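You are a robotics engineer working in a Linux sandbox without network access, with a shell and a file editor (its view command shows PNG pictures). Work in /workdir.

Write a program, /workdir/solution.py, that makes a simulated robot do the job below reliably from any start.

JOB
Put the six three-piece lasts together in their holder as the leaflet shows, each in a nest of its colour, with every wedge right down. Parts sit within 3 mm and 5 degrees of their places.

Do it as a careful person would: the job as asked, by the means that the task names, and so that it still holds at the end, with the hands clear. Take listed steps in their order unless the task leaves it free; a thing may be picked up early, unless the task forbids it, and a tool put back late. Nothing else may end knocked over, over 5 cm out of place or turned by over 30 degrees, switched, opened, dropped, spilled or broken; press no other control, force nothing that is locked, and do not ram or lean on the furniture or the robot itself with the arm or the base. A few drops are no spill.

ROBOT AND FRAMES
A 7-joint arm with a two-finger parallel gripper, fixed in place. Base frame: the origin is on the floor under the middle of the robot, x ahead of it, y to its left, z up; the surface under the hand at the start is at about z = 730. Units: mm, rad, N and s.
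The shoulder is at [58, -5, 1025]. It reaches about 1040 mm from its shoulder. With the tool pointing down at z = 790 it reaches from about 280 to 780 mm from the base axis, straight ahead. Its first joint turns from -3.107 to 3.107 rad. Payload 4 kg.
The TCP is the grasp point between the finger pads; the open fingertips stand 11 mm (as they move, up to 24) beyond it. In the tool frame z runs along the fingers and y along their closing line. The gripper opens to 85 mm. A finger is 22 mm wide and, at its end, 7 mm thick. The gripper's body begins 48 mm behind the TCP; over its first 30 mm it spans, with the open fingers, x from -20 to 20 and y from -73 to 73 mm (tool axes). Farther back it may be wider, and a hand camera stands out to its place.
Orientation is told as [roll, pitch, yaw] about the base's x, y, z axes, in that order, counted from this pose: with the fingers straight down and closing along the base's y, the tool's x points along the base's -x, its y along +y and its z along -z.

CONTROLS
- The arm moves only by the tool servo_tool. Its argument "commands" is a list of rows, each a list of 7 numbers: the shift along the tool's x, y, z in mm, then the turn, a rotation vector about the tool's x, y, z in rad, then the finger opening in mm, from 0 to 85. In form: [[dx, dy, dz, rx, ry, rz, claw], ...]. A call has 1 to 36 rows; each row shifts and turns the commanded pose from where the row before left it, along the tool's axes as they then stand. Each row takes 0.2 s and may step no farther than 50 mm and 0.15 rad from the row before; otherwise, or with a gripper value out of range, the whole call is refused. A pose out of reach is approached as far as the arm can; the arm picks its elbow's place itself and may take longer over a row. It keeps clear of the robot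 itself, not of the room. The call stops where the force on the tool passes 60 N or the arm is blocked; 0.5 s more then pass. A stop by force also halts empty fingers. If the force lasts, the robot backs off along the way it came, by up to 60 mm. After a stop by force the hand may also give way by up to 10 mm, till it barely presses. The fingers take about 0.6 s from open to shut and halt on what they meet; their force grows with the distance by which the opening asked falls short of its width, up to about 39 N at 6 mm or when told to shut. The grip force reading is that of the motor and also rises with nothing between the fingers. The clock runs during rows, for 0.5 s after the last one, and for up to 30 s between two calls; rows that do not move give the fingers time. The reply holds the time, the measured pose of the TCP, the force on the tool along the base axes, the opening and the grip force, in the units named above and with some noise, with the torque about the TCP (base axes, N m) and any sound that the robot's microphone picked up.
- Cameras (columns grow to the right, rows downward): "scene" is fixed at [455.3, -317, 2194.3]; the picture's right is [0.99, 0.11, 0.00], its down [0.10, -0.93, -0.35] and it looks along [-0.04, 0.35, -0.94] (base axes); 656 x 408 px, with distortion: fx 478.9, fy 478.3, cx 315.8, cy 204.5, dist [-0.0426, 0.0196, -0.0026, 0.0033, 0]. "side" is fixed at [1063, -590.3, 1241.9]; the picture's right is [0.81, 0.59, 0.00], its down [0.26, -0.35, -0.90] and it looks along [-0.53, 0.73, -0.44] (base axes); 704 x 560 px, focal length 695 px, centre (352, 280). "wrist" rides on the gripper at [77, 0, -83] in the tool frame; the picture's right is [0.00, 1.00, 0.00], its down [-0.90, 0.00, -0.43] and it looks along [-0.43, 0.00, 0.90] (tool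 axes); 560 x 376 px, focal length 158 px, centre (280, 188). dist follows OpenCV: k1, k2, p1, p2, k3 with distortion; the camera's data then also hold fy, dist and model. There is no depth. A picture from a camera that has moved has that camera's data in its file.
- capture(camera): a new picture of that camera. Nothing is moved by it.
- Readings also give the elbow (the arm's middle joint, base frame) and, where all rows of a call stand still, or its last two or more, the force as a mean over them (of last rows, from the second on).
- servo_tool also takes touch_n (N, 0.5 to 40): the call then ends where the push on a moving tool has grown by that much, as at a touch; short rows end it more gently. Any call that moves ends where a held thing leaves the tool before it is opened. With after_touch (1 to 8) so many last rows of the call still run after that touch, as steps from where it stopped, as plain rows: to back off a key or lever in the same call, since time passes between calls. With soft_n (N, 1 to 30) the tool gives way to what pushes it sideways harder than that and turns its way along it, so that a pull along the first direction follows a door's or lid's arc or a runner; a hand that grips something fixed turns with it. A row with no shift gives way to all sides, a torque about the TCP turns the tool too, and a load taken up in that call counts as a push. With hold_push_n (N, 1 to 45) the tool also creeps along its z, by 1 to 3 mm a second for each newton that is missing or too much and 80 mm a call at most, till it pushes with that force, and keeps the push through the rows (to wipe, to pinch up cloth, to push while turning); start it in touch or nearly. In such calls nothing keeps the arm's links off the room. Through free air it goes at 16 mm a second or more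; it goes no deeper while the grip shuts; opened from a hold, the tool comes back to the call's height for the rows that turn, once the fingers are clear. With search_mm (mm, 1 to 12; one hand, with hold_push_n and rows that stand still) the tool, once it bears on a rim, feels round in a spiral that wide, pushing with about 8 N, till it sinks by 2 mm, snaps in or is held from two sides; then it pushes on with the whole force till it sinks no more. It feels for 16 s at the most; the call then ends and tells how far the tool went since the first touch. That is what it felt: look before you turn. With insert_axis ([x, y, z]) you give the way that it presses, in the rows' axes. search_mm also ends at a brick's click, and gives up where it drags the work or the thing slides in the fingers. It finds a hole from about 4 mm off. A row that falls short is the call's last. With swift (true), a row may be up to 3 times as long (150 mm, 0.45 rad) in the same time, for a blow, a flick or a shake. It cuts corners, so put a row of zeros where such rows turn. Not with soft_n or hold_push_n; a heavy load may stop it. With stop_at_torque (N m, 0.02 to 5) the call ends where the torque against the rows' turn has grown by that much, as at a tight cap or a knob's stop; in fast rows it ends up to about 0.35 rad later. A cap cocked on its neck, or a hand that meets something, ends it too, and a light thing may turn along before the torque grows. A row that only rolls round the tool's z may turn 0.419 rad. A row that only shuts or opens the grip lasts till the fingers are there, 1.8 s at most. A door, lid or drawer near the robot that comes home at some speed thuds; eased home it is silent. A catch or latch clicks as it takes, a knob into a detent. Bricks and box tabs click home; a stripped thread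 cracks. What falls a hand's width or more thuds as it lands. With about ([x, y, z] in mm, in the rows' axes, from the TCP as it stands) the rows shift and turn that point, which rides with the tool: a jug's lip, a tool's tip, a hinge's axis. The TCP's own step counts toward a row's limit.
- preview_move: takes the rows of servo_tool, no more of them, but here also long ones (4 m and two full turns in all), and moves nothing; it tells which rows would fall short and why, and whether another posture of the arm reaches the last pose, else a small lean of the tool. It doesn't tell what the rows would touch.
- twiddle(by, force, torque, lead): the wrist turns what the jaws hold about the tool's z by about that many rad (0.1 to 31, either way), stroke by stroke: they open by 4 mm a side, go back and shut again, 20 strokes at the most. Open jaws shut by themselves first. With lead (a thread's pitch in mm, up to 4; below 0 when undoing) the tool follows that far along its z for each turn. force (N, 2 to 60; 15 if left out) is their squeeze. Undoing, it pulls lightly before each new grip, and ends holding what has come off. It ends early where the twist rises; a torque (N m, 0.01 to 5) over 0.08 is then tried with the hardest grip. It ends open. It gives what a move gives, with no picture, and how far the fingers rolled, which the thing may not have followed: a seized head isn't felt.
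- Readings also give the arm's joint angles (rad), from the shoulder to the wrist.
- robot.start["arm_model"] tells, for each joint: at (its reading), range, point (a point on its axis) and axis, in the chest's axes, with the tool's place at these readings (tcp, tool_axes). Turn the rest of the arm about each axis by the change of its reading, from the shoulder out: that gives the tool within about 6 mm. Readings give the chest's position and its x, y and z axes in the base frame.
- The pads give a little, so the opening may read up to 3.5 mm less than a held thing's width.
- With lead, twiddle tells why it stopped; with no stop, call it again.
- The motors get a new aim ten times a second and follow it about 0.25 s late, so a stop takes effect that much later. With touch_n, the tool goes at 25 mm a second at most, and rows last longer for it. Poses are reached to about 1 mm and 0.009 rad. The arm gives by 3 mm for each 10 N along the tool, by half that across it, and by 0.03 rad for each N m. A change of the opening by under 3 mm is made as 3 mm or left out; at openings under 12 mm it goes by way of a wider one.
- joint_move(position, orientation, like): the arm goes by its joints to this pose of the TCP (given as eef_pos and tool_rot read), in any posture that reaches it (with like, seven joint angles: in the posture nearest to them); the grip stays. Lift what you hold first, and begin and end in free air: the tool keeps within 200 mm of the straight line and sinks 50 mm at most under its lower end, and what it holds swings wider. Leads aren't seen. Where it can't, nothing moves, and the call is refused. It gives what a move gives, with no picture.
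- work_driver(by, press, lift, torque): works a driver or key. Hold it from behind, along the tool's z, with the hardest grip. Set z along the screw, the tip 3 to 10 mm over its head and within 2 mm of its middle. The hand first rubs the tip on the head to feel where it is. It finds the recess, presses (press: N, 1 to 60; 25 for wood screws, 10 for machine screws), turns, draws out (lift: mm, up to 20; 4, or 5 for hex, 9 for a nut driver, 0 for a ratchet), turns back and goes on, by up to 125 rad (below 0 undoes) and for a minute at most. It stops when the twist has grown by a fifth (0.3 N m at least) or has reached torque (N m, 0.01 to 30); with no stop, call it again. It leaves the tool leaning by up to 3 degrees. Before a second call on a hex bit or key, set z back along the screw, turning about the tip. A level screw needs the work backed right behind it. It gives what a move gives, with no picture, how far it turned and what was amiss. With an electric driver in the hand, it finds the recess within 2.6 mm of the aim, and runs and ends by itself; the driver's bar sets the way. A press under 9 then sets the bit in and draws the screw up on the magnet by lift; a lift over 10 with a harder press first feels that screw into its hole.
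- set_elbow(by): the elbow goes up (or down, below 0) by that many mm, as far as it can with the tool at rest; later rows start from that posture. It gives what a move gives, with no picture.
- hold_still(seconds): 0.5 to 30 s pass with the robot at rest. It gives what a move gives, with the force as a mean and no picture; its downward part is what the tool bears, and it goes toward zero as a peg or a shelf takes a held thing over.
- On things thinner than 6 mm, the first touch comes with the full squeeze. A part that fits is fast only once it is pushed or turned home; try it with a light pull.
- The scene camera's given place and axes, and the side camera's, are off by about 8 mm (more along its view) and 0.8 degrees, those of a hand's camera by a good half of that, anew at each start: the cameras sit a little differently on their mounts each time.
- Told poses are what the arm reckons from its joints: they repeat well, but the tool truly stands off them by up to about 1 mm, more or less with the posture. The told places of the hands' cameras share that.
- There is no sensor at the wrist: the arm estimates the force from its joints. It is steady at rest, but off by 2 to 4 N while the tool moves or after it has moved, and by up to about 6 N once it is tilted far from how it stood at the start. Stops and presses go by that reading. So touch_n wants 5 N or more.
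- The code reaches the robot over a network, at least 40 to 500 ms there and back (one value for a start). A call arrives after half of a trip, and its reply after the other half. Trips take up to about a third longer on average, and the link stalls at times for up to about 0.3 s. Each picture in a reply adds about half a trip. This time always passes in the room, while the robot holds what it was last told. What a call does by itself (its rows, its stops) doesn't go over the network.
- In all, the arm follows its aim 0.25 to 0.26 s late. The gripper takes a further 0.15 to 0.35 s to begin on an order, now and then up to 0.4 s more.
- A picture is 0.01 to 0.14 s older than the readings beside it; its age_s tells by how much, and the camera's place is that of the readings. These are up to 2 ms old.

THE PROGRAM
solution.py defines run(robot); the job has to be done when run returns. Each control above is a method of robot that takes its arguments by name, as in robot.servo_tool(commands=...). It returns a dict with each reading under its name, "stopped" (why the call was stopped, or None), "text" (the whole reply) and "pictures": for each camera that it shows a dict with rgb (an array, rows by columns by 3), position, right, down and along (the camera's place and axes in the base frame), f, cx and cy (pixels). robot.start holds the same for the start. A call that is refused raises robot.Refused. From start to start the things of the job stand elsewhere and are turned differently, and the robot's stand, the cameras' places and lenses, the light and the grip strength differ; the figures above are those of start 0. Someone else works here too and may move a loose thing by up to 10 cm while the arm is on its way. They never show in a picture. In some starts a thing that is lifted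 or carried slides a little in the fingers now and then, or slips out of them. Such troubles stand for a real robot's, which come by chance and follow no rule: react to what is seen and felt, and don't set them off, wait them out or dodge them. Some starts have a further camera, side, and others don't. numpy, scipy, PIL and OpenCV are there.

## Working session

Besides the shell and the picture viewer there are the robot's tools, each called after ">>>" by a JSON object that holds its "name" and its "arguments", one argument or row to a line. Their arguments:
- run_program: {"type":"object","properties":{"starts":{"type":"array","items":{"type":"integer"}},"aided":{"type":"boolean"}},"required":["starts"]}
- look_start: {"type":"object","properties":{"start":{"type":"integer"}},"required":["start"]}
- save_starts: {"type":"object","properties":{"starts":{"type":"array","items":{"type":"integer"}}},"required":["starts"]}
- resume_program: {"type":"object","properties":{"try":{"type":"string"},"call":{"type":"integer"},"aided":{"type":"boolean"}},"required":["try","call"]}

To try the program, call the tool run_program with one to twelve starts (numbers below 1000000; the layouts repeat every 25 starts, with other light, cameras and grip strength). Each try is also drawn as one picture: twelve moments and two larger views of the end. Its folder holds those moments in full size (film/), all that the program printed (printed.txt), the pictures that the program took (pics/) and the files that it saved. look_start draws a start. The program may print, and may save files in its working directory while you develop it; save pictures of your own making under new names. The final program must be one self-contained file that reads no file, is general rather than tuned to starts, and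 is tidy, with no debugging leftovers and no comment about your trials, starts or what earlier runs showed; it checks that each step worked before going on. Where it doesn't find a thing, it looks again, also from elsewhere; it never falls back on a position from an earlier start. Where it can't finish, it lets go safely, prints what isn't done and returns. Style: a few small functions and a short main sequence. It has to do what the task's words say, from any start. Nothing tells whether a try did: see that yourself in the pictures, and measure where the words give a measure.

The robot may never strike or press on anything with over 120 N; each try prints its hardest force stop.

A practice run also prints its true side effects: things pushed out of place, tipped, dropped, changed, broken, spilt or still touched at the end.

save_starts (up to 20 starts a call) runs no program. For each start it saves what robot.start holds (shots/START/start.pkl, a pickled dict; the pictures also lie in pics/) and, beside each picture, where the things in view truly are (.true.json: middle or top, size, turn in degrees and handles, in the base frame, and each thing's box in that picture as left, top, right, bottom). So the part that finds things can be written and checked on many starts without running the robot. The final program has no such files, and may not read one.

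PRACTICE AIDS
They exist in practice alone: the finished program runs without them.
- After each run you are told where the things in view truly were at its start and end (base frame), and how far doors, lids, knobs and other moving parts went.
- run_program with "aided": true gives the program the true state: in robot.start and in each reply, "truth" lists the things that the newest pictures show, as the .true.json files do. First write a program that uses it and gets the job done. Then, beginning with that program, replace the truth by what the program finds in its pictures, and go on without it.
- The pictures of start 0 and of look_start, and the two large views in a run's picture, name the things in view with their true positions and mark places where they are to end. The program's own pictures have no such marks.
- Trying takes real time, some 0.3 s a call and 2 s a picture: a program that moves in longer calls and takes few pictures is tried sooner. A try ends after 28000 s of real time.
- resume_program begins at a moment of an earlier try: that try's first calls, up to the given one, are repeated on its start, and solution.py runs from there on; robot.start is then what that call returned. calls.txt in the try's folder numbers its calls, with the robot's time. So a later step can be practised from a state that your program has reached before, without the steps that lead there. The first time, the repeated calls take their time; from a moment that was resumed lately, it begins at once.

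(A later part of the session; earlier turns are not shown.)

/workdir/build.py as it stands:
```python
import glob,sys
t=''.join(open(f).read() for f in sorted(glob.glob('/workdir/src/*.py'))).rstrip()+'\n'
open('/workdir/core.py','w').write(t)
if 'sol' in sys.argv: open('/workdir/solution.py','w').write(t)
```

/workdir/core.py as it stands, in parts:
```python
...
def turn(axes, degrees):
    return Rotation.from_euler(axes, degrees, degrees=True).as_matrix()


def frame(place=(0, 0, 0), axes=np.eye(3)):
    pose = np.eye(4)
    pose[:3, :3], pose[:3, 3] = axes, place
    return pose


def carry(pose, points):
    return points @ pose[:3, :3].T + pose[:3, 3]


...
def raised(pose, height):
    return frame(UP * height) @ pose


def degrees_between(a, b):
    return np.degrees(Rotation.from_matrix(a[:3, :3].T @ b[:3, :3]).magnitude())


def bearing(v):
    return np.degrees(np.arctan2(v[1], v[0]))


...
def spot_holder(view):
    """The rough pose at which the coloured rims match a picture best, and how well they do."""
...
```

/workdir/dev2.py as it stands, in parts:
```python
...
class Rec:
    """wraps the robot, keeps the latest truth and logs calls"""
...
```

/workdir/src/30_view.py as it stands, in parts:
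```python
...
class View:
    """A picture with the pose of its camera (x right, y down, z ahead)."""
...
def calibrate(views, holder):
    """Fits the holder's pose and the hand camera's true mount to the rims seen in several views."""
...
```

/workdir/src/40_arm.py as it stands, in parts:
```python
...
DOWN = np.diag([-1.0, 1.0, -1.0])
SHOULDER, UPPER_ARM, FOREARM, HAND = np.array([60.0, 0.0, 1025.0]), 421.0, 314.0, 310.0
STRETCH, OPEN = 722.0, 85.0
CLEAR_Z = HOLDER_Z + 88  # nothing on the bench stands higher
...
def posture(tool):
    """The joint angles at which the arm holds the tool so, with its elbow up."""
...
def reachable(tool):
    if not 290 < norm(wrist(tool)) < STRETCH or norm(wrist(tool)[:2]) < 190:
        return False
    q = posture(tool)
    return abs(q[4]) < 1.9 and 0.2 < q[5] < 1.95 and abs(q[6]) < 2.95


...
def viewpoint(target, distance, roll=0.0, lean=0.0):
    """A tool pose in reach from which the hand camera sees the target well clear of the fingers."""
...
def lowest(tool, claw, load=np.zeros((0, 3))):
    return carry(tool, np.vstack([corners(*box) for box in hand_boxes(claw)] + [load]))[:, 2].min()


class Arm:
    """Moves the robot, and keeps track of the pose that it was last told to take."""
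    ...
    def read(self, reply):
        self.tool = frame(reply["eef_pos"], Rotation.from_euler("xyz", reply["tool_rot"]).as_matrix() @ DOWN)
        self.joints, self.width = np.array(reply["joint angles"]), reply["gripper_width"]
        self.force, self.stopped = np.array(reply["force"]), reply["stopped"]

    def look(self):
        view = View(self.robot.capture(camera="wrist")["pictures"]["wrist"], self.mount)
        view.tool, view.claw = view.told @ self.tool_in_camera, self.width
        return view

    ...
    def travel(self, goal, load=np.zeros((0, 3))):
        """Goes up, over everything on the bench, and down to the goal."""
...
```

```bash
cd /workdir && cat src/40_arm.py dev2.py solution.py
```

```text
# ---------------------------------------------------------------- the arm

DOWN = np.diag([-1.0, 1.0, -1.0])
SHOULDER, UPPER_ARM, FOREARM, HAND = np.array([60.0, 0.0, 1025.0]), 421.0, 314.0, 310.0
STRETCH, OPEN = 722.0, 85.0
CLEAR_Z = HOLDER_Z + 88  # nothing on the bench stands higher


def fingertip(claw):
    """How far the fingertips stand beyond the TCP."""
    return 11 + 53 * (np.sqrt(1 - ((claw / 2 - 4.9) / 57.15) ** 2) - 0.753)


def hand_boxes(claw):
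    """Low and high corners in the tool's frame: two pads, two knuckles, palm, body and cameras."""
    tip, half = fingertip(claw), claw / 2
    return np.array([
        [(-11, half, tip - 40), (11, half + 8, tip)], [(-11, -half - 8, tip - 40), (11, -half, tip)],
        [(-20, half, -100), (20, half + 31, tip - 38)], [(-20, -half - 31, -100), (20, -half, tip - 38)],
        [(-20, -half, -100), (20, half, -46)], [(-55, -38, -310), (38, 38, -85)],
        [(38, -22, -125), (98, 22, -85)], [(38, -46, -172), (78, 46, -140)]], float)


def wrist(tool):
    return tool[..., :3, 3] - HAND * tool[..., :3, 2] - SHOULDER


def posture(tool):
    """The joint angles at which the arm holds the tool so, with its elbow up."""
    x, y, z = wrist(tool)
    q1 = np.arctan2(y, x)
    q4 = np.arccos(np.clip((x * x + y * y + z * z - UPPER_ARM ** 2 - FOREARM ** 2) / (2 * UPPER_ARM * FOREARM), -1, 1))
    q2 = np.arctan2(np.hypot(x, y), z) - np.arctan2(FOREARM * np.sin(q4), UPPER_ARM + FOREARM * np.cos(q4))
    rest = Rotation.from_euler("ZY", [q1, q2 + q4]).as_matrix().T @ tool[:3, :3]
    q5, q6 = -np.arctan2(rest[1, 2], rest[0, 2]), np.arccos(np.clip(rest[2, 2], -1, 1))
    return np.array([q1, q2, 0, q4, q5, q6, np.arctan2(rest[2, 1], rest[2, 0])])


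def reachable(tool):
    if not 290 < norm(wrist(tool)) < STRETCH or norm(wrist(tool)[:2]) < 190:
        return False
    q = posture(tool)
    return abs(q[4]) < 1.9 and 0.2 < q[5] < 1.95 and abs(q[6]) < 2.95


def glide(start, goal, count, extra_turn=0.0):
    """Poses on the straight way to a goal; the tool leans and rolls about its axis evenly."""
    swing = np.cross(start[:3, 2], goal[:3, 2])
    swing = unit(swing) * np.arctan2(norm(swing), start[:3, 2] @ goal[:3, 2])
    left = (Rotation.from_rotvec(swing).as_matrix() @ start[:3, :3]).T @ goal[:3, :3]
    roll = bearing(left[:, 0]) + extra_turn
    return [frame(start[:3, 3] + share * (goal[:3, 3] - start[:3, 3]),
                  Rotation.from_rotvec(share * swing).as_matrix() @ start[:3, :3] @ turn("z", share * roll))
            for share in np.arange(1, count + 1) / count]


def viewpoint(target, distance, roll=0.0, lean=0.0):
    """A tool pose in reach from which the hand camera sees the target well clear of the fingers."""
    for more in range(0, 70, 5):
        axes = turn("z", bearing(target - SHOULDER)) @ turn("y", -lean - more) @ turn("z", 180 + roll) @ DOWN
        tool = frame(target - axes @ [70, 0, distance - 83], axes)
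        tool = raised(tool, max(0, CLEAR_Z - lowest(tool, OPEN)))
        if reachable(tool):
            return tool
    return None


def lowest(tool, claw, load=np.zeros((0, 3))):
    return carry(tool, np.vstack([corners(*box) for box in hand_boxes(claw)] + [load]))[:, 2].min()


class Arm:
    """Moves the robot, and keeps track of the pose that it was last told to take."""

    def __init__(self, robot):
        self.robot, self.claw, self.mount = robot, OPEN, np.eye(4)
        self.read(robot.start)
        self.aim = self.tool
        self.tool_in_camera = inv(View(robot.start["pictures"]["wrist"]).told) @ self.tool

    def read(self, reply):
        self.tool = frame(reply["eef_pos"], Rotation.from_euler("xyz", reply["tool_rot"]).as_matrix() @ DOWN)
        self.joints, self.width = np.array(reply["joint angles"]), reply["gripper_width"]
        self.force, self.stopped = np.array(reply["force"]), reply["stopped"]

    def look(self):
        view = View(self.robot.capture(camera="wrist")["pictures"]["wrist"], self.mount)
        view.tool, view.claw = view.told @ self.tool_in_camera, self.width
        return view

    def follow(self, poses, **options):
        """Runs through the poses, a row each; tells whether it came to the end without a stop."""
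        for first in range(0, len(poses), 36):
            rows = []
            for pose in poses[first:first + 36]:
                step = inv(self.aim) @ pose
                rows.append([*step[:3, 3], *Rotation.from_matrix(step[:3, :3]).as_rotvec(), self.claw])
                self.aim = pose
            self.read(self.robot.servo_tool(commands=np.array(rows).tolist(), **options))
            astray = norm(self.tool[:3, 3] - self.aim[:3, 3]) > 4 or degrees_between(self.tool, self.aim) > 2
            self.aim = self.tool if self.stopped or astray else glide(self.aim, self.tool, 4)[0]
            if self.stopped or astray:
                return False
        return True

    def line(self, start, goal, step=40.0, extra_turn=0.0):
        count = max(norm(goal[:3, 3] - start[:3, 3]) / step, degrees_between(start, goal) / 7,
                    (abs(extra_turn) - degrees_between(start, goal)) / 6.5, 1)
        return glide(start, goal, int(np.ceil(count)), extra_turn)

    def move(self, goal, step=40.0, **options):
        return self.follow(self.line(self.aim, goal, step), **options)

    def grip(self, claw):
        self.claw = float(np.clip(claw, 0, OPEN))
        self.follow([self.aim])

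    def whole_turns(self, goal):
        """The full turn to add to the shortest roll, where that would run into the last joint's end."""
        rolls = np.unwrap([self.joints[6]] + [posture(pose)[6] for pose in glide(self.aim, goal, 24)])
        return -360.0 * round((posture(goal)[6] - rolls[-1]) / (2 * np.pi))

    def travel(self, goal, load=np.zeros((0, 3))):
        """Goes up, over everything on the bench, and down to the goal."""
        def clear(pose):
            return raised(pose, max(0, CLEAR_Z - lowest(pose, self.width, load)))

        top, above = clear(self.aim), clear(goal)
        way = [clear(pose) for pose in self.line(top, above, 40, self.whole_turns(goal))]
        if top[2, 3] > self.aim[2, 3] + 1:
            way = self.line(self.aim, top) + [top] + way
        if above[2, 3] > goal[2, 3] + 1:
            way += [above] + self.line(above, goal, 25)
        return self.follow(way + [goal])

from core import *
import pickle,time
class Rec:
    """wraps the robot, keeps the latest truth and logs calls"""
    def __init__(s,robot): s.r=robot; s.start=robot.start; s.Refused=robot.Refused; s.truth=robot.start.get('truth'); s.last=robot.start; s.pics=[]
    def __getattr__(s,n):
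        def f(**k):
            x=getattr(s.r,n)(**k)
            if 'truth' in x: s.truth=x['truth']
            if n=='capture': s.pics.append(dict(pic=x['pictures'][k['camera']],cam=k['camera'],truth=s.truth,width=s.last['gripper_width']))
            elif 'eef_pos' in x: s.last=x
            return x
        return f
np.set_printoptions(precision=2,suppress=True,linewidth=170)
import sys; sys.path.insert(0,'/workdir')
from dev2 import *
def run(robot):
    robot=Rec(robot); arm=Arm(robot)
    holder=spot_holder(View(robot.start['pictures']['wrist']))[1]
    views=[]
    def see(u,v,d,roll,lean):
        g=viewpoint(carry(holder,np.array([u,v,0.])),d,roll,lean)
        if g is None: print('none',u,v); return
        ok=arm.travel(g); e=inv(g)@arm.tool
        print(ok,arm.stopped,(u,v,roll),'err',e[:3,3],round(degrees_between(g,arm.tool),2),'q',arm.joints,'canon',posture(g),robot.last['time'])
        views.append(arm.look())
    for a in ((0,0,280,0,0),(-130,0,190,100,0),(-130,0,200,0,35),(0,0,190,0,0),(130,0,200,0,35),(130,0,190,-100,0),(0,0,220,-150,0)): see(*a)
    t=time.process_time(); holder,arm.mount,q,n=calibrate(views,holder)
    print('CAL',holder[:3,3],bearing(holder[:,0]),arm.mount[:3,3],Rotation.from_matrix(arm.mount[:3,:3]).as_rotvec(degrees=True),q,n,time.process_time()-t)
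    for u,v in ((0,-200),(220,-200),(440,-200),(440,-20),(300,-20),(-300,-20),(-440,-20),(-440,-200),(-220,-200)): see(u,v,270,0,0)
    pickle.dump(dict(pics=robot.pics,holder=holder,mount=arm.mount,tic=arm.tool_in_camera),open('log.pkl','wb'))
```

```bash
cd /workdir && cat geo.py fitshape.py fit_wedge.py fit_toe2.py fit_heel2.py
```

```text
import numpy as np, cv2
from scipy.spatial.transform import Rotation as Rot
def unit(v): return v/(np.linalg.norm(v,axis=-1,keepdims=True)+1e-12)
def frame(p=(0,0,0),R=np.eye(3)):
    T=np.eye(4);T[:3,:3]=R;T[:3,3]=p;return T
def rz(d): return Rot.from_euler('z',d,degrees=True).as_matrix()
def carry(T,P): return P@T[:3,:3].T+T[:3,3]
inv=np.linalg.inv
class Mesh:
    def __init__(s,V,F):
        s.V,s.F=np.asarray(V,float),np.asarray(F)
        t=s.V[s.F]; s.N=unit(np.cross(t[:,1]-t[:,0],t[:,2]-t[:,0]))
        own={(f[i],f[(i+1)%3]):k for k,f in enumerate(s.F.tolist()) for i in range(3)}
        pairs=[(a,b,k,own[b,a]) for (a,b),k in own.items() if a<b]
        pairs=np.array(pairs); s.E,s.EF=pairs[:,:2],pairs[:,2:]
        s.sharp=(s.N[s.EF[:,0]]*s.N[s.EF[:,1]]).sum(1)<0.7
def loft(rings,cap):
    rings=np.asarray(rings); k,m=rings.shape[:2]; F=[]
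    for i in range(k-1):
        for j in range(m):
            a,b=i*m+j,i*m+(j+1)%m
            F+=[(a,b,b+m),(a,b+m,a+m)] if j<m//2 else [(a,b,a+m),(b,b+m,a+m)]
    F+=[(a,c,b) for a,b,c in cap]+[tuple(v+(k-1)*m for v in f) for f in cap]
    return rings.reshape(-1,3),F
def first_hit(rays,tris):
    """depth (in ray lengths) & index of first front triangle; camera at origin"""
    n=np.cross(tris[:,1]-tris[:,0],tris[:,2]-tris[:,0]); d=(n*tris[:,0]).sum(1); idx=np.flatnonzero(d<0)
    t=tris[idx]; e=np.cross(t,t[:,[1,2,0]])
    inside=(rays@e[:,0].T<=0)&(rays@e[:,1].T<=0)&(rays@e[:,2].T<=0)
    z=np.where(inside,d[idx]/np.minimum(rays@n[idx].T,-1e-12),np.inf); k=z.argmin(1)
    return z[np.arange(len(rays)),k],idx[k]
def contour(mesh,M,f,gap=2.5):
    """samples on silhouette/crease edges. M: part->camera. returns edge idx, frac, cam pts, 2d normal, kind(0 outer,1 inner), weight"""
    V=carry(M,mesh.V); front=((mesh.N@M[:3,:3].T)*V[mesh.F[:,0]]).sum(1)<0
    fa,fb=front[mesh.EF[:,0]],front[mesh.EF[:,1]]
    ei=np.flatnonzero((fa!=fb)|(mesh.sharp&fa&fb)); A,B=V[mesh.E[ei,0]],V[mesh.E[ei,1]]
    d=B[:,:2]/B[:,2:]-A[:,:2]/A[:,2:]; ln=np.linalg.norm(d,axis=1)*f; n=np.ceil(ln/gap+1e-9).astype(int)
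    k=np.repeat(np.arange(len(ei)),n); fr=(np.arange(len(k))-np.repeat(np.cumsum(n)-n,n)+.5)/n[k]
    P=A[k]+(B-A)[k]*fr[:,None]; nr=(unit(d)[:,::-1]*[-1,1]*np.where(fa[ei],1,-1)[:,None])[k]
    ray=P/P[:,2:]; off=np.c_[nr,np.zeros(len(nr))]/f; tris=V[mesh.F]
    z,_=first_hit(np.r_[ray+off*.02,ray+off*2.5],tris); m=len(P)
    vis=z[:m]>P[:,2]-1; outer=np.isinf(z[m:])&np.isinf(z[:m]); inner=np.isfinite(z[:m])&np.isfinite(z[m:])
    ok=vis&(outer|inner)
    return ei[k][ok],fr[ok],P[ok],nr[ok],inner[ok],(ln/n/gap)[k][ok]
from geo import *
import pickle,sys,ba
from scipy.interpolate import CubicSpline
from scipy.optimize import least_squares
from PIL import Image
L=pickle.load(open('runs/005_start0/log.pkl','rb')); X0=np.load('he0.npy')
H=59.3
def body(zs,tab,back,t0,slope,g,dp,sign,sub=2):
    # tab[k]: radii along rays that fan out from the middle of the cut face
    rings=[]; m=tab.shape[1]; a0=np.linspace(0,np.pi,m); a=np.linspace(0,np.pi,(m-1)*sub+1)
    for z,row,ln in zip(zs,tab,back):
        r=CubicSpline(a0,row)(a); y=t0+slope*z
        xy=np.r_[[(g,dp),(g,0)],np.c_[r*np.cos(a),r*ln*np.sin(a)],[(-g,0),(-g,dp)]]
        rings.append(np.c_[xy[:,0]*sign,(xy[:,1]+y)*sign,np.full(len(xy),z)])
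    n=len(rings[0]); h=n//2
    cap=[(0,j,j+1) for j in range(1,h)]+[(0,h,n-1)]+[(n-1,j,j+1) for j in range(h,n-2)]
    return loft(rings,cap)
def measure(pic,uv,nr,inner,col,reach):
    s=np.arange(-reach-2,reach+2.01,.5); P=uv[:,None]+nr[:,None]*s[None,:,None]; t=nr[:,::-1]*[1,-1]
    im=pic['rgb'].astype('f4'); I=0
    for o in (-1,0,1):
        Q=(P+o*t[:,None]).astype('f4'); I=I+cv2.remap(im,Q[...,0],Q[...,1],cv2.INTER_LINEAR)/3
    lg=np.log(I+10)
    feat={'b':lg[...,2]-.7*lg[...,0]-.3*lg[...,1],'g':lg[...,1]-.7*lg[...,0]-.3*lg[...,2]}[col]
    a,b=I[:,:-8],I[:,8:]; ss=s[4:-4]
    G=I[:,5:-3]-I[:,3:-5]
    sc_o=feat[:,2:-6]-feat[:,6:-2]; sc_i=np.abs(lg[:,6:-2].mean(2)-lg[:,2:-6].mean(2))
    sc=np.where(inner[:,None],sc_i,sc_o)*np.exp(-.5*(ss/(reach*1.0))**2); k=sc.argmax(1); r=np.arange(len(k))
    dirn=unit((b-a)[r,k]); g=(G*dirn[:,None]).sum(2); g2=np.where(np.abs(np.arange(len(ss))-k[:,None])<=2,g,-1e9); k2=np.clip(g2.argmax(1),1,len(ss)-2)
    wts=np.maximum(g-.3*g[r,k2][:,None],0)*(np.abs(np.arange(len(ss))-k2[:,None])<=2)+1e-9
    d=(wts*ss).sum(1)/wts.sum(1)
    conf=np.where(inner,np.clip((sc[r,k]-.05)/.15,0,1),np.clip((sc[r,k]-.15)/.2,0,1))
    conf*=(uv[:,0]>4)&(uv[:,0]<555)&(uv[:,1]>4)&(uv[:,1]<371)
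    return d,conf
def cam(pic,q):
    p,R=ba.corr(pic,X0); return frame(p+q[:3],Rot.from_rotvec(q[3:]).as_matrix()@R)
def fit(build,p0,reg,inst,col,iters=(5,4,3,2,2,1.5,1.5,1.5)):
    """inst: list of (tag,x,y,yaw,mirror). params: shape, poses(3), per view shift(3)"""
    views=[(i,e['pic']) for i,t in enumerate(inst) for e in L if e['tag']==t[0]]
    ns=len(p0); p=np.r_[p0,np.ravel([t[1:4] for t in inst]),np.zeros(3*len(views))]; nv=ns+3*len(inst)
    def verts(p,i):
        V=np.array(build(p[:ns],i)[0]); x,y,a=p[ns+3*i:ns+3*i+3]
        if inst[i][4]: V=V*[-1,1,1]
        return carry(frame((x,y,739),rz(a)),V)
    for it,reach in enumerate(iters):
        rows=[];rhs=[];st=[[],[]];dbg=[]
        JV=[np.stack([(verts(p+np.eye(len(p))[j]*1e-3,i)-verts(p,i))/1e-3 for j in range(nv)],-1) for i in range(len(inst))]
        for vi,(i,pic) in enumerate(views):
            F=np.array(build(p[:ns],i)[1]); mesh=Mesh(verts(p,i),F[:,::-1] if inst[i][4] else F)
            q=p[nv+3*vi:nv+3*vi+3]; C=cam(pic,np.r_[q,0,0,0]); f=pic['f']
            ei,fr,P,nr,inner,w=contour(mesh,inv(C),f,1.5); uv=P[:,:2]/P[:,2:]*f+[279.5,187.5]
            d,conf=measure(pic,uv,nr,inner,col,reach)
            g=(np.c_[nr,-(nr*P[:,:2]).sum(1)/P[:,2]]*f/P[:,2:])@C[:3,:3].T
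            Jp=JV[i][mesh.E[ei,0]]*(1-fr)[:,None,None]+JV[i][mesh.E[ei,1]]*fr[:,None,None]
            J=np.zeros((len(d),len(p))); J[:,:nv]=np.einsum('ni,nij->nj',g,Jp); J[:,nv+3*vi:nv+3*vi+3]=-g
            ww=np.sqrt(w*conf/(1+(d/(reach*.3))**2)); rows.append(J*ww[:,None]); rhs.append(d*ww)
            for kk in (0,1): st[kk]+=list(d[(inner==kk)&(conf>.5)])
            dbg.append((pic,uv,nr,d,conf,inner))
        r0=reg(p[:ns]); Jr=np.zeros((len(r0),len(p))); Jr[:,:ns]=np.stack([(reg(p[:ns]+np.eye(ns)[j]*1e-3)-r0)/1e-3 for j in range(ns)],1)
        Jq=np.eye(len(p))[nv:]*3
        A=np.vstack(rows+[Jr,Jq,np.eye(len(p))*.3]); b=np.concatenate(rhs+[-r0,-Jq@p,np.zeros(len(p))])
        p=p+np.linalg.solve(A.T@A,A.T@b)
        print(it,[(round(np.median(s),2),round(np.median(np.abs(s)),2),len(s)) for s in st])
    print('poses',np.round(p[ns:nv],2),'view shift rms',p[nv:].std().round(2))
    return p[:ns],dbg
def sheet(dbg,idx,n=300):
    ims=[]
    for i in idx:
        pic,uv,nr,d,conf,inner=dbg[i]; c=(uv.min(0)+uv.max(0))/2; s=n/((uv.max(0)-uv.min(0)).max()+12)
        im=cv2.warpAffine(pic['rgb'],np.array([[s,0,n/2-s*c[0]],[0,s,n/2-s*c[1]]]),(n,n),flags=cv2.INTER_CUBIC)
        for u,k in zip((uv-c)*s+n/2,inner): cv2.circle(im,tuple(np.round(u).astype(int).tolist()),0,(255,255,0) if k else (255,0,0),-1)
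        ims.append(im)
    cols=1800//n
    while len(ims)%cols: ims.append(ims[0]*0)
    Image.fromarray(np.vstack([np.hstack(ims[i:i+cols]) for i in range(0,len(ims),cols)])).save('v/a.png')
U=np.array([0,.18,.38,.57,.76,.92,1]); U=np.r_[U,U[-2::-1]]
def body2(zs,ln,xs,t0,slope,g,dp,sign):
    a=np.linspace(0,12,25); u=CubicSpline(np.arange(13),U)(a); rings=[]
    for z,l,row in zip(zs,ln,xs):
        xy=np.r_[[(g,dp),(g,0)],np.c_[CubicSpline(np.arange(13),row)(a),l*u],[(-g,0),(-g,dp)]]
        rings.append(np.c_[xy[:,0]*sign,(xy[:,1]+t0+slope*z)*sign,np.full(len(xy),z)])
    n=len(rings[0]); h=n//2
    cap=[(0,j,j+1) for j in range(1,h)]+[(0,h,n-1)]+[(n-1,j,j+1) for j in range(h,n-2)]
    return loft(rings,cap)
def d2(t,z): return np.diff(np.diff(t,axis=0)/np.diff(z)[:,None],axis=0)
def resample(V,K):
    R=np.array(V).reshape(K,-1,3)[:,2:-2]; ln=[];xs=[]
    for r in R:
        y=np.abs(r[:,1]-r[0,1]); x=r[:,0]*np.sign(r[0,0]); k=y.argmax(); ln.append(y[k])
        xs.append(np.r_[np.interp(U[:7]*y[k],y[:k+1],x[:k+1]),np.interp(U[7:]*y[k],y[k:][::-1],x[k:][::-1])])
    return np.array(ln),np.array(xs)
from fitshape import *
np.set_printoptions(precision=2,suppress=True,linewidth=170)
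def build(p,i):
    H,t0,sl,g,d,z0,w0,w1,w2,w3,w4,zr,gb,db,z1,dt,zt=p
    zs=[0,z0-.01,z0,z1,zr,H-2.8,H-zt,H]; zs=[0,z0-.01,z0,z1,zr,H-2.8,H]; rings=[]
    for z in zs:
        w=np.interp(z,[0,3,zr,H-2.8,H],[w0,w1,w2,w3,w4]); t=t0+sl*z; gg=np.interp(z,[z0,z1],[gb,g]); dd=np.interp(z,[z0-.01,z0,z1,H-2.8,H],[.01,db,d,d,dt])
        h=np.array([(gg,-t-dd),(gg,-t),(w,-t),(w,t),(gg,t),(gg,t+dd)]); xy=np.r_[h,-h]; rings.append(np.c_[xy,np.full(12,z)])
    cap=[(2,3,4),(2,4,1),(8,9,10),(8,10,7),(4,5,6),(4,6,7),(10,11,0),(10,0,1),(1,4,7),(1,7,10)]
    return loft(rings,cap)
names='H,t0,sl,g,d,z0,w0,w1,w2,w3,w4,zr,gb,db,z1,dt,zt'.split(',')
for tag,c,s,col in (('wedge23',(490,67,121),1,'b'),('wedge19',(578,133,179),.87,'g')):
    p0=np.array([58.7*s,7.5*s,.048,4.4,5.2,2,18*s,19.5*s,21.6*s,13*s,11.2*s,31.4*s,4.4,5.2,7,5.2,1])
    reg=lambda p:(p-p0)*.3
    p,dbg=fit(build,p0,reg,[(tag,*c,0)],col,iters=(4,3,2,2,1.5,1.5,1.5,1.2))
    print(dict(zip(names,np.round(p,3).tolist())),np.ptp(build(p,0)[0],axis=0))
    sheet(dbg,[1,3,4,6,8,11,12,13,14,9,2,5]); Image.open('v/a.png').save(f'v/{tag}.png')
from fitshape import *
np.set_printoptions(precision=1,suppress=True,linewidth=170)
zs=np.array([0,2,5,10,16,23,31.4,37,43,50,56,58.7]); K=len(zs)
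ln,xs=resample(pickle.load(open('toe.pkl','rb'))[1][0],K)
for k in range(6): 
    xs[k,1]=xs[k,0]+.5;xs[k,11]=xs[k,12]-.5; xs[k,2]=(xs[k,1]+xs[k,3])/2; xs[k,10]=(xs[k,11]+xs[k,9])/2
def build(p,i):
    t=p[:K*14].reshape(K,14); return body2(zs,t[:,0],t[:,1:],6.,p[-3],p[-2],p[-1],1)
cut=np.interp(zs,[0,2,5,12,21,31.4,40,50,56,58.7],[17.18,18.71,19.73,20.21,20.63,21.66,18.19,14.35,13.02,11.19])
def reg(p):
    t=p[:K*14].reshape(K,14); w=np.array([1,1.5,3,5,5,2,4,4,4,2])[:,None]*np.r_[.4,np.ones(13)]
    return np.r_[(d2(t,zs)*w).ravel(),np.diff(t[:,1:],3,axis=1).ravel()*.15,(t[:,1]+t[:,-1])*2,(t[:,1]-cut)]
p0=np.r_[np.c_[ln,xs].ravel(),.048,4.9,5.75]
p,dbg=fit(build,p0,reg,[('toe23R',402,499.1,-41.6,0),('toe23L',727.9,-90.4,74.2,1)],'b',iters=(6,6,5,4,3,3,2,2,1.5,1.5,1.5))
print(np.c_[zs,p[:K*14].reshape(K,14)],p[-3:]*[1000,10,10]); V=build(p,0)[0]; print(V.min(0),V.max(0),np.ptp(V,axis=0))
pickle.dump((np.c_[zs,p[:K*14].reshape(K,14)],build(p,0)),open('toe2.pkl','wb')); sheet(dbg,[0,2,7,9,12,14,16,21,23,25,5,19])
from fitshape import *
np.set_printoptions(precision=1,suppress=True,linewidth=170)
zs=np.array([0,2,5,12,21,31.4,40,50,56,58.7]); K=len(zs)
ln,xs=resample(pickle.load(open('heel.pkl','rb'))[1][0],K)
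def build(p,i):
    t=p[:K*7].reshape(K,7); return body2(zs,t[:,0],np.c_[t[:,1:],np.zeros(K),-t[:,:0:-1]],6.,p[-3],p[-2],p[-1],-1)
def reg(p):
    t=p[:K*7].reshape(K,7); return np.r_[(d2(t,zs)*np.array([1,1,3,5,1.5,5,5,2])[:,None]).ravel(),np.diff(np.c_[t[:,1:],np.zeros(K),-t[:,-1]],3,axis=1).ravel()*.3]
p0=np.r_[np.c_[ln,xs[:,:6]].ravel(),.048,4.9,5.75]
p,dbg=fit(build,p0,reg,[('heel23',278.5,349.6,-44.5,0)],'b',iters=(3,2,1.5,1.5,1.5))
print(np.c_[zs,p[:K*7].reshape(K,7)],p[-3:]*[1000,10,10]); V=build(p,0)[0]; print(np.ptp(V,axis=0))
pickle.dump((np.c_[zs,p[:K*7].reshape(K,7)],build(p,0)),open('heel2.pkl','wb'))
```

View /workdir/start0/pics/000_scene.png

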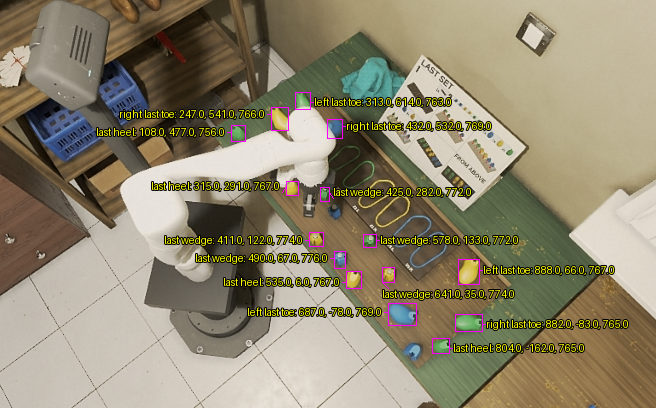

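View /workdir/start0/pics/000_side.png

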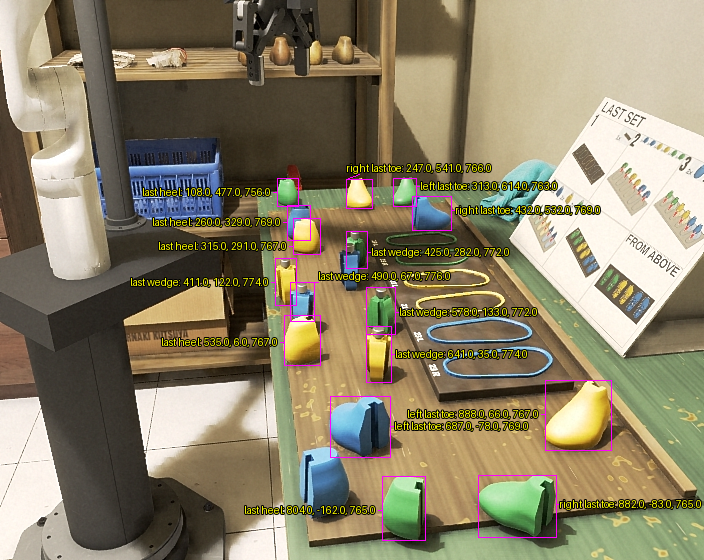

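```bash
cd /workdir && ls runs runs/006* runs/006*/pics v && cat runs/006*/printed.txt | head -40
```

```text
runs:
003_start0
004_start0
005_start0
006_start0

runs/006_start0:
calls.txt
film
film.png
log.pkl
pics
printed.txt
solution.py

runs/006_start0/pics:
000_scene.json
000_scene.png
000_side.json
000_side.png
000_wrist.json
000_wrist.png
003_wrist.json
003_wrist.png
005_wrist.json
005_wrist.png
008_wrist.json
008_wrist.png
010_wrist.json
010_wrist.png
013_wrist.json
013_wrist.png
016_wrist.json
016_wrist.png
018_wrist.json
018_wrist.png
020_wrist.json
020_wrist.png
023_wrist.json
023_wrist.png
025_wrist.json
025_wrist.png
028_wrist.json
028_wrist.png
030_wrist.json
030_wrist.png
032_wrist.json
032_wrist.png
035_wrist.json
035_wrist.png

v:
a.png
b.png
c.png
wedge19.png
wedge23.png
True None (0, 0, 0) err [ 0.7 -0.7  0.2] 0.33 q [ 0.33  0.68 -0.23  1.2   0.15  1.27 -0.11] canon [ 0.45  0.67  0.    1.21 -0.    1.26 -0.  ] 7.6
True None (-130, 0, 100) err [0.24 0.27 0.5 ] 0.22 q [ 0.27  0.98 -0.65  1.06  0.56  1.26  1.54] canon [0.54 0.88 0.   1.08 0.   1.18 1.86] 11.6
none -130 0
True None (0, 0, 0) err [ 0.59  0.47 -0.9 ] 0.24 q [ 0.34  0.77 -0.2   1.33  0.16  1.05 -0.11] canon [ 0.45  0.76  0.    1.35  0.    1.04 -0.  ] 15.7
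none 130 0
True None (130, 0, -100) err [0.41 0.74 0.  ] 0.19 q [ 0.41  1.16  0.24  0.49 -0.22  1.5  -1.78] canon [ 0.37  1.16  0.    0.48 -0.    1.5  -1.84] 19.8
True None (0, 0, -150) err [-0.31  0.52 -1.  ] 0.24 q [ 0.57  1.11  0.34  0.51 -0.3   1.55 -2.58] canon [ 0.5   1.11  0.    0.49 -0.    1.54 -2.67] 21.8
CAL [618.37 273.17 754.05] -44.874960779319714 [ 2.12 -1.12  9.35] [-0.    0.15 -0.09] 1.0 1421 0.22234107999999964
True None (0, -200, 0) err [ 0.21  0.7  -0.65] 0.12 q [ 0.1   0.28 -0.24  1.91  0.08  0.97 -0.08] canon [ 0.31  0.27  0.    1.92 -0.    0.96 -0.  ] 27.1
True None (220, -200, 0) err [ 0.48  0.09 -1.05] 0.37 q [-0.09  0.55 -0.08  1.45  0.05  1.14 -0.04] canon [-0.04  0.55  0.    1.46 -0.    1.13 -0.  ] 29.1
True None (440, -200, 0) err [ 0.79 -0.63 -1.45] 0.18 q [-0.24  1.06 -0.    0.44  0.    1.64  0.  ] canon [-0.24  1.06  0.    0.44 -0.    1.64 -0.  ] 31.3
True None (440, -20, 0) err [-0.11 -0.78 -0.38] 0.23 q [-0.07  0.98 -0.03  0.72  0.03  1.18 -0.01] canon [-0.06  0.98  0.    0.72  0.    1.17 -0.  ] 33.0
True None (300, -20, 0) err [-0.34  0.23 -0.79] 0.37 q [ 0.04  0.91 -0.05  0.79  0.04  1.35 -0.02] canon [ 0.06  0.92  0.    0.78  0.    1.36 -0.  ] 34.4
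True None (-300, -20, 0) err [-0.71 -0.41 -0.65] 0.19 q [ 0.76  0.58 -0.31  1.45  0.19  1.15 -0.15] canon [ 0.96  0.55  0.    1.45 -0.    1.14 -0.  ] 38.1
True None (-440, -20, 0) err [-0.74 -0.67 -1.35] 0.11 q [ 0.97  0.68 -0.39  1.28  0.26  1.23 -0.19] canon [ 1.18  0.64  0.    1.29 -0.    1.21 -0.  ] 39.8
True None (-440, -200, 0) err [-0.63 -0.06 -0.75] 0.17 q [ 0.95  0.35 -0.5   1.85  0.19  0.99 -0.2 ] canon [ 1.34  0.3   0.    1.87  0.    0.98 -0.  ] 41.8
True None (-220, -200, 0) err [-0.52  0.21 -0.35] 0.43 q [ 0.55  0.17 -0.31  2.05  0.06  0.92 -0.06] canon [ 0.83  0.16  0.    2.06 -0.    0.92 -0.  ] 43.8
```

```bash
cd /workdir && cat mont.py && python3 mont.py v/a.png 3 1 runs/006_start0/pics/0{03,05,08,10,16,18,20,23,25,28,30,35}_wrist.png
```

```text
import sys
from PIL import Image
# mont.py out cols scale files...
out,cols,sc=sys.argv[1],int(sys.argv[2]),float(sys.argv[3]); fs=sys.argv[4:]
ims=[Image.open(f).convert('RGB') for f in fs]
ims=[i.resize((int(i.width*sc),int(i.height*sc)),Image.LANCZOS) for i in ims]
w=max(i.width for i in ims);h=max(i.height for i in ims)
W=Image.new('RGB',(w*cols,h*((len(ims)+cols-1)//cols)))
for k,i in enumerate(ims): W.paste(i,((k%cols)*w,(k//cols)*h))
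W.save(out)
```

View /workdir/v/a.png

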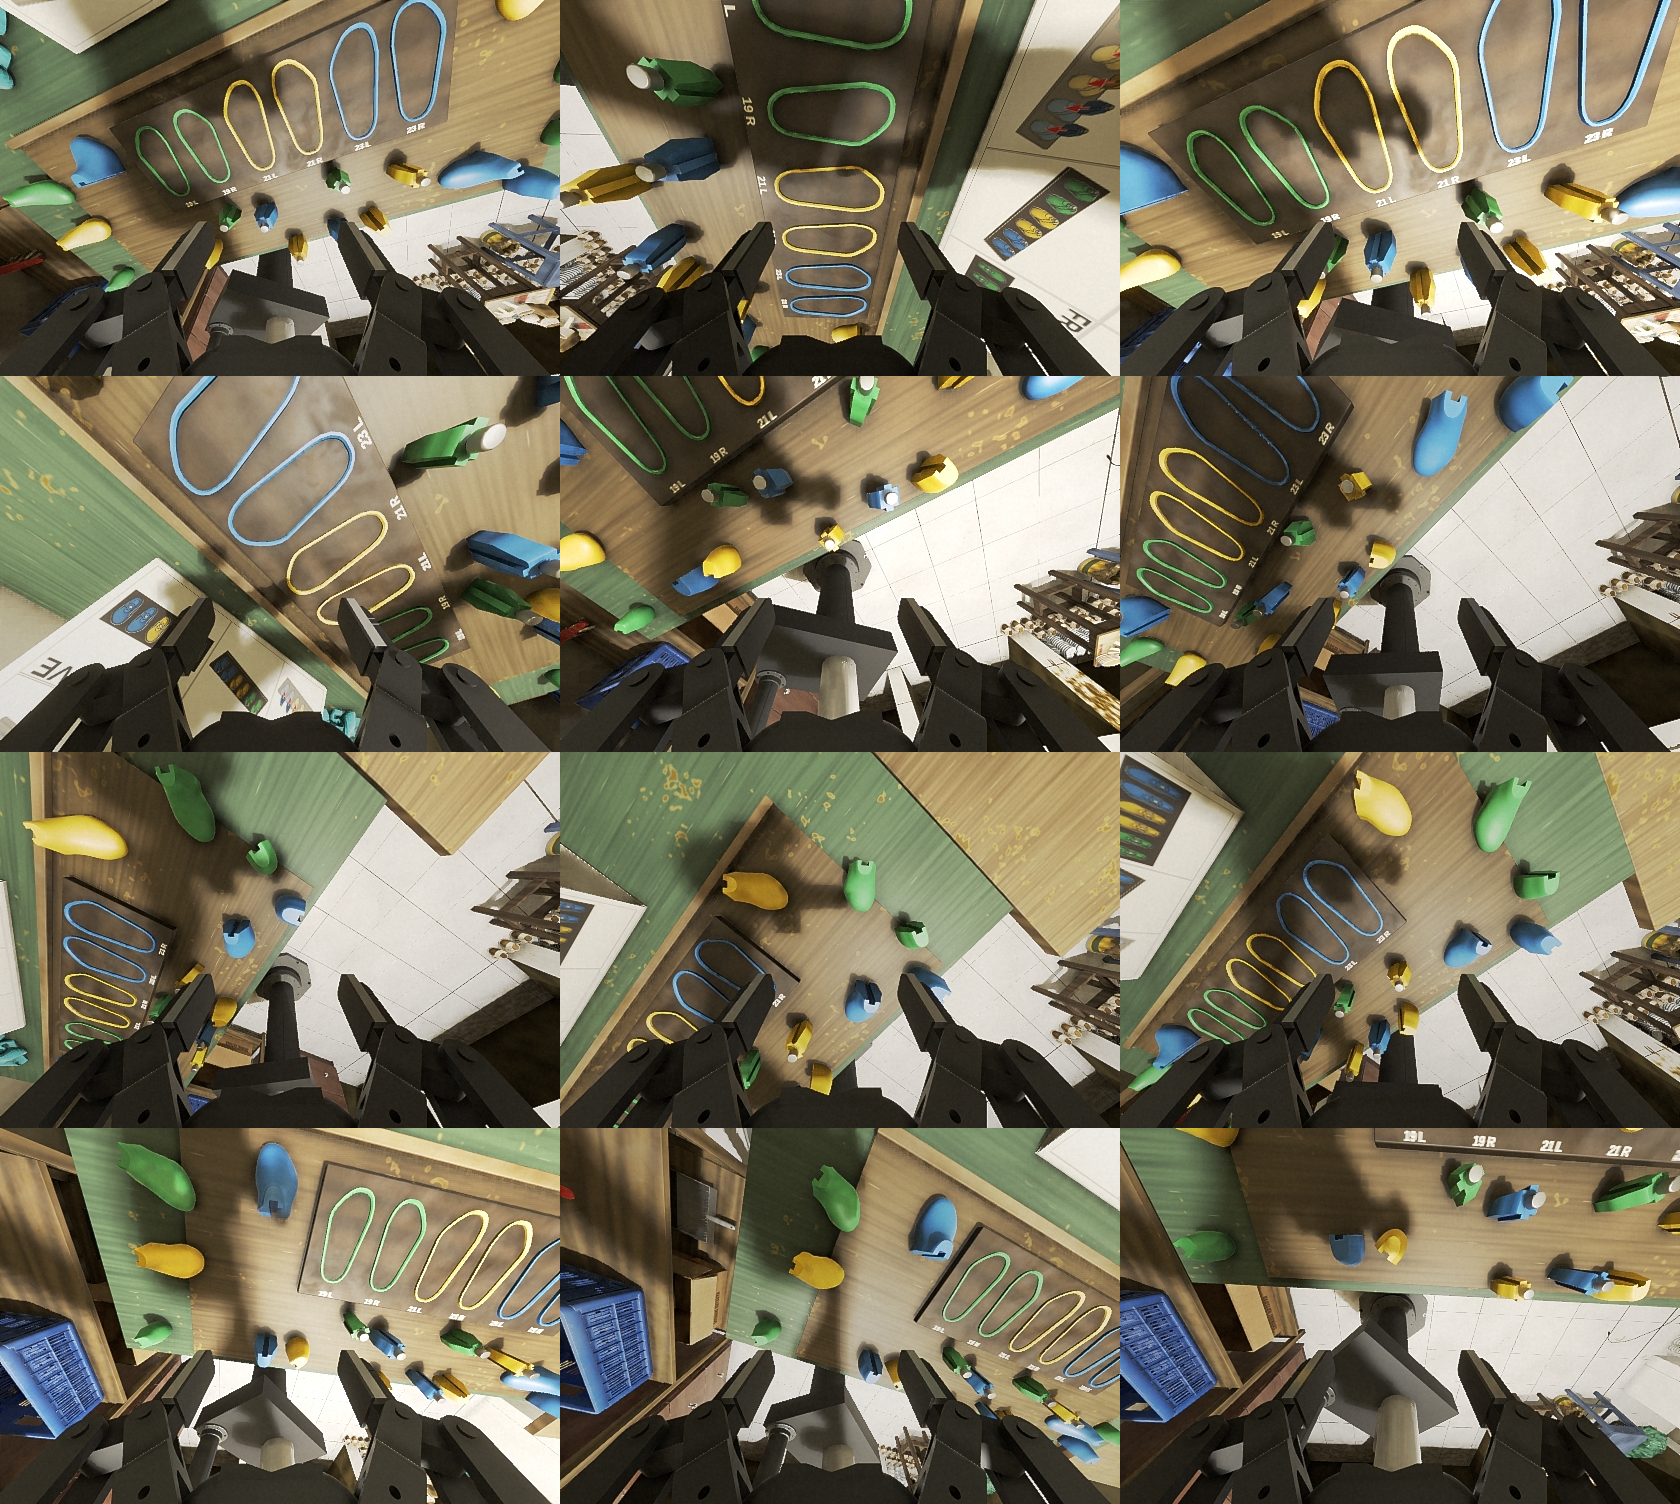

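```bash
cd /workdir && python3 - <<'E'
import re
s=open('src/40_arm.py').read()
old=s[s.index('def viewpoint'):s.index('def lowest')]
new='''def viewpoint(target, distance, roll=0.0, side=0.0):
    """A tool pose in reach from which the hand camera sees the target well clear of the fingers."""
    for lean in (0, -10, 10, -20, 20, 30, -30, 40, 50, 60, 70):
        axes = turn("ZYXZ"[:3], [bearing(target - SHOULDER), -lean, side]) @ turn("z", 180 + roll) @ DOWN
        tool = frame(target - axes @ [70, 0, distance - 83], axes)
        tool = raised(tool, max(0, CLEAR_Z - lowest(tool, OPEN)))
        if reachable(tool):
            return tool
    return None


'''.replace('"ZYXZ"[:3]','"ZYX"')
open('src/40_arm.py','w').write(s.replace(old,new))
E
python3 build.py
cat > solution.py <<'E'
import sys; sys.path.insert(0,'/workdir')
from dev2 import *
def run(robot):
    robot=Rec(robot); arm=Arm(robot)
    holder=spot_holder(View(robot.start['pictures']['wrist']))[1]
    views=[]
    def see(u,v,d,roll,side):
        g=viewpoint(carry(holder,np.array([u,v,0.])),d,roll,side)
        if g is None: print('none',u,v); return
        ok=arm.travel(g); e=inv(g)@arm.tool
        if not ok: print(ok,arm.stopped,(u,v,roll),'err',e[:3,3],round(degrees_between(g,arm.tool),2),'q',arm.joints,'canon',posture(g),robot.last['time'])
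        views.append(arm.look())
    for a in ((0,0,280,0,0),(-120,-20,190,90,0),(-120,0,190,0,30),(0,0,190,0,30),(0,0,190,0,-30),(120,0,190,0,-30),(120,-20,190,-90,0)): see(*a)
    holder,arm.mount,q,n=calibrate(views,holder)
    print('CAL',holder[:3,3],round(bearing(holder[:,0]),2),arm.mount[:3,3],Rotation.from_matrix(arm.mount[:3,:3]).as_rotvec(degrees=True),q,n)
    us=np.linspace(480,-480,8)
    for k,v in enumerate((40,-100,-240)):
        for u in us[::1-2*(k%2)]: see(u,v,190,0,0)
    pickle.dump(dict(pics=robot.pics,holder=holder,mount=arm.mount,tic=arm.tool_in_camera),open('log.pkl','wb'))
E
python3 - <<'E'
from dev2 import *
R=pickle.load(open('rough.pkl','rb'))
for s in range(25):
    H=R[(s,'wrist')][1]; out=''
    for a in ((0,0,280,0,0),(-120,-20,190,90,0),(-120,0,190,0,30),(0,0,190,0,30),(0,0,190,0,-30),(120,0,190,0,-30),(120,-20,190,-90,0)):
        g=viewpoint(carry(H,np.array([a[0],a[1],0.])),*a[2:]); out+=' --' if g is None else '%3d'%np.degrees(np.arccos(-g[2,2]))
    out+=' |'
    for v in (40,-100,-240):
        for u in np.linspace(480,-480,8):
            g=viewpoint(carry(H,np.array([u,v,0.])),190); out+=' --' if g is None else '%3d'%np.degrees(np.arccos(-g[2,2]))
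        out+=' |'
    print('%2d'%s,out)
E
```

```text
<stdin>:10: RuntimeWarning: invalid value encountered in arccos
Traceback (most recent call last):
  File "<stdin>", line 10, in <module>
ValueError: cannot convert float NaN to integer
```

```bash
cd /workdir && python3 - <<'E'
from dev2 import *
R=pickle.load(open('rough.pkl','rb'))
f=lambda g:' --' if g is None else '%3d'%np.degrees(np.arccos(min(1,-g[2,2])))
for s in range(25):
    H=R[(s,'wrist')][1]; out=''
    for a in ((0,0,280,0,0),(-120,-20,190,90,0),(-120,0,190,0,30),(0,0,190,0,30),(0,0,190,0,-30),(120,0,190,0,-30),(120,-20,190,-90,0)):
        out+=f(viewpoint(carry(H,np.array([a[0],a[1],0.])),*a[2:]))
    out+=' |'
    for v in (40,-100,-240):
        for u in np.linspace(480,-480,8):
            out+=f(viewpoint(carry(H,np.array([u,v,0.])),190))
        out+=' |'
    print('%2d'%s,out)
E
```

```text
 0   0  0 30 30 30 29  0 | 30 10  0  0  0  0  0  0 |  9  0  0  0  0  0  0  0 |  0  0  0  0  0  0  0  0 |
 1   0  0 29 29 29 29  0 |  0  0  0  0  0  0  9 20 |  0  0  0  0  0  0  0  9 |  0  0  0  0  0  0  0  0 |
 2   0  0 29 29 29 29  0 | 20  9  0  0  0  0  0  0 |  9  0  0  0  0  0  0  0 |  0  0  0  0  9 10 10  0 |
 3   0  0 29 29 29 29  0 | 20  9  0  0  0  0  0  0 |  9  0  0  0  0  0  0  0 |  0  0  0  0  0  0  0  0 |
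 4   0  0 29 30 30 29  0 | 20 10  0  0  0  0  0 10 |  0  0  0  0  0  0  0  0 |  0  0  0  0  0  0  0  0 |
 5   0  0 30 30 30 29  0 | 30 10  0  0  0  0  0  0 |  9  0  0  0  0  0  0  0 |  0  0  0  0  0  0  0  0 |
 6   0  0 29 29 29 29  0 | 20  9  0  0  0  0  0  9 |  9  0  0  0  0  0  0  0 |  0  0  0  0  0  0  0  0 |
 7   0  0 29 29 29 29  0 |  0  0  0  0  0  0  0  9 |  0  0  0  0  0  0  0  0 |  0  0 10  9  0  0  0  0 |
 8   0  0 29 29 29 29  0 | 30 20 10  0  0  0  0  0 | 19  0  0  0  0  0  0  0 | 10  0  0  0  0  0  0  0 |
 9   0  0 29 30 30 29  0 | 20  0  0  0  0  0  0  0 |  0  0  0  0  0  0  0  0 |  0  0  0  0  0  0  0  0 |
10   0  0 30 29 29 30  0 | 20  0  0  0  0  0  0  0 |  0  0  0  0  0  0  0  0 |  0  0  0  0  0  0  0  0 |
11   0  0 29 29 29 29  0 | 19  9  0  0  0  0  0  0 |  0  0  0  0  0  0  0  0 |  0  0  0  0  0  0  0  0 |
12   0  0 29 29 29 29  0 | 29 10  0  0  0  0  0  0 |  9  0  0  0  0  0  0  0 |  0  0  0  0  0  0  0  0 |
13   0  0 30 30 30 30  0 | 20  9  0  0  0  0  0  0 | 10  0  0  0  0  0  0  0 |  0  0  0  0  0  0  0  0 |
14   0  0 29 29 29 30  0 | 20 10  0  0  0  0  0  0 | 10  0  0  0  0  0  0  0 |  0  0  0  0  0  0  0  0 |
15   0  0 29 30 30 30  0 | 30  9  0  0  0  0  0  0 |  9  0  0  0  0  0  0  0 |  0  0  0  0  0  0  0  0 |
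16   0  0 29 29 29 29  0 | 29 19  9  0  0  0  0  0 | 20  9  0  0  0  0  0  0 |  9  0  0  0  0  0  0  0 |
17   0  0 29 30 30 29  0 | 20 10  0  0  0  0  0  0 | 10  0  0  0  0  0  0  0 |  0  0  0  0  0 10  0  0 |
18   0  0 29 29 29 29  9 | 30 19  9  0  0  0  0  9 | 20  0  0  0  0  0  0  0 |  0  0  0  0  0  0  0  0 |
19   0  0 30 29 29 30  0 | 30 20  0  0  0  0  0  0 | 20  0  0  0  0  0  0  0 | 10  0  0  0  0  0  0  0 |
20   0  0 29 29 29 30  0 | 20  0  0  0  0  0  0  0 |  0  0  0  0  0  0  0  0 |  0  0  0  0  9  9  0  0 |
21   0  0 29 29 29 29  0 | 20  9  0  0  0  0  0  9 |  9  0  0  0  0  0  0  0 |  0  0  0  0  0  0  0  0 |
22   0  0 30 29 29 30  0 | 20  9  0  0  0  0  0 10 | 10  0  0  0  0  0  0  0 |  0  0  0  0  0  0  0  0 |
23   0  0 29 29 29 30  0 | 20 10  0  0  0  0  0  0 | 10  0  0  0  0  0  0  0 |  0  0  0  0  0  0  0  0 |
24   0  0 29 29 29 29  0 | 19  9  0  0  0  0  0  0 | 10  0  0  0  0  0  0  0 |  0  0  0  0  0  0  0  0 |
```

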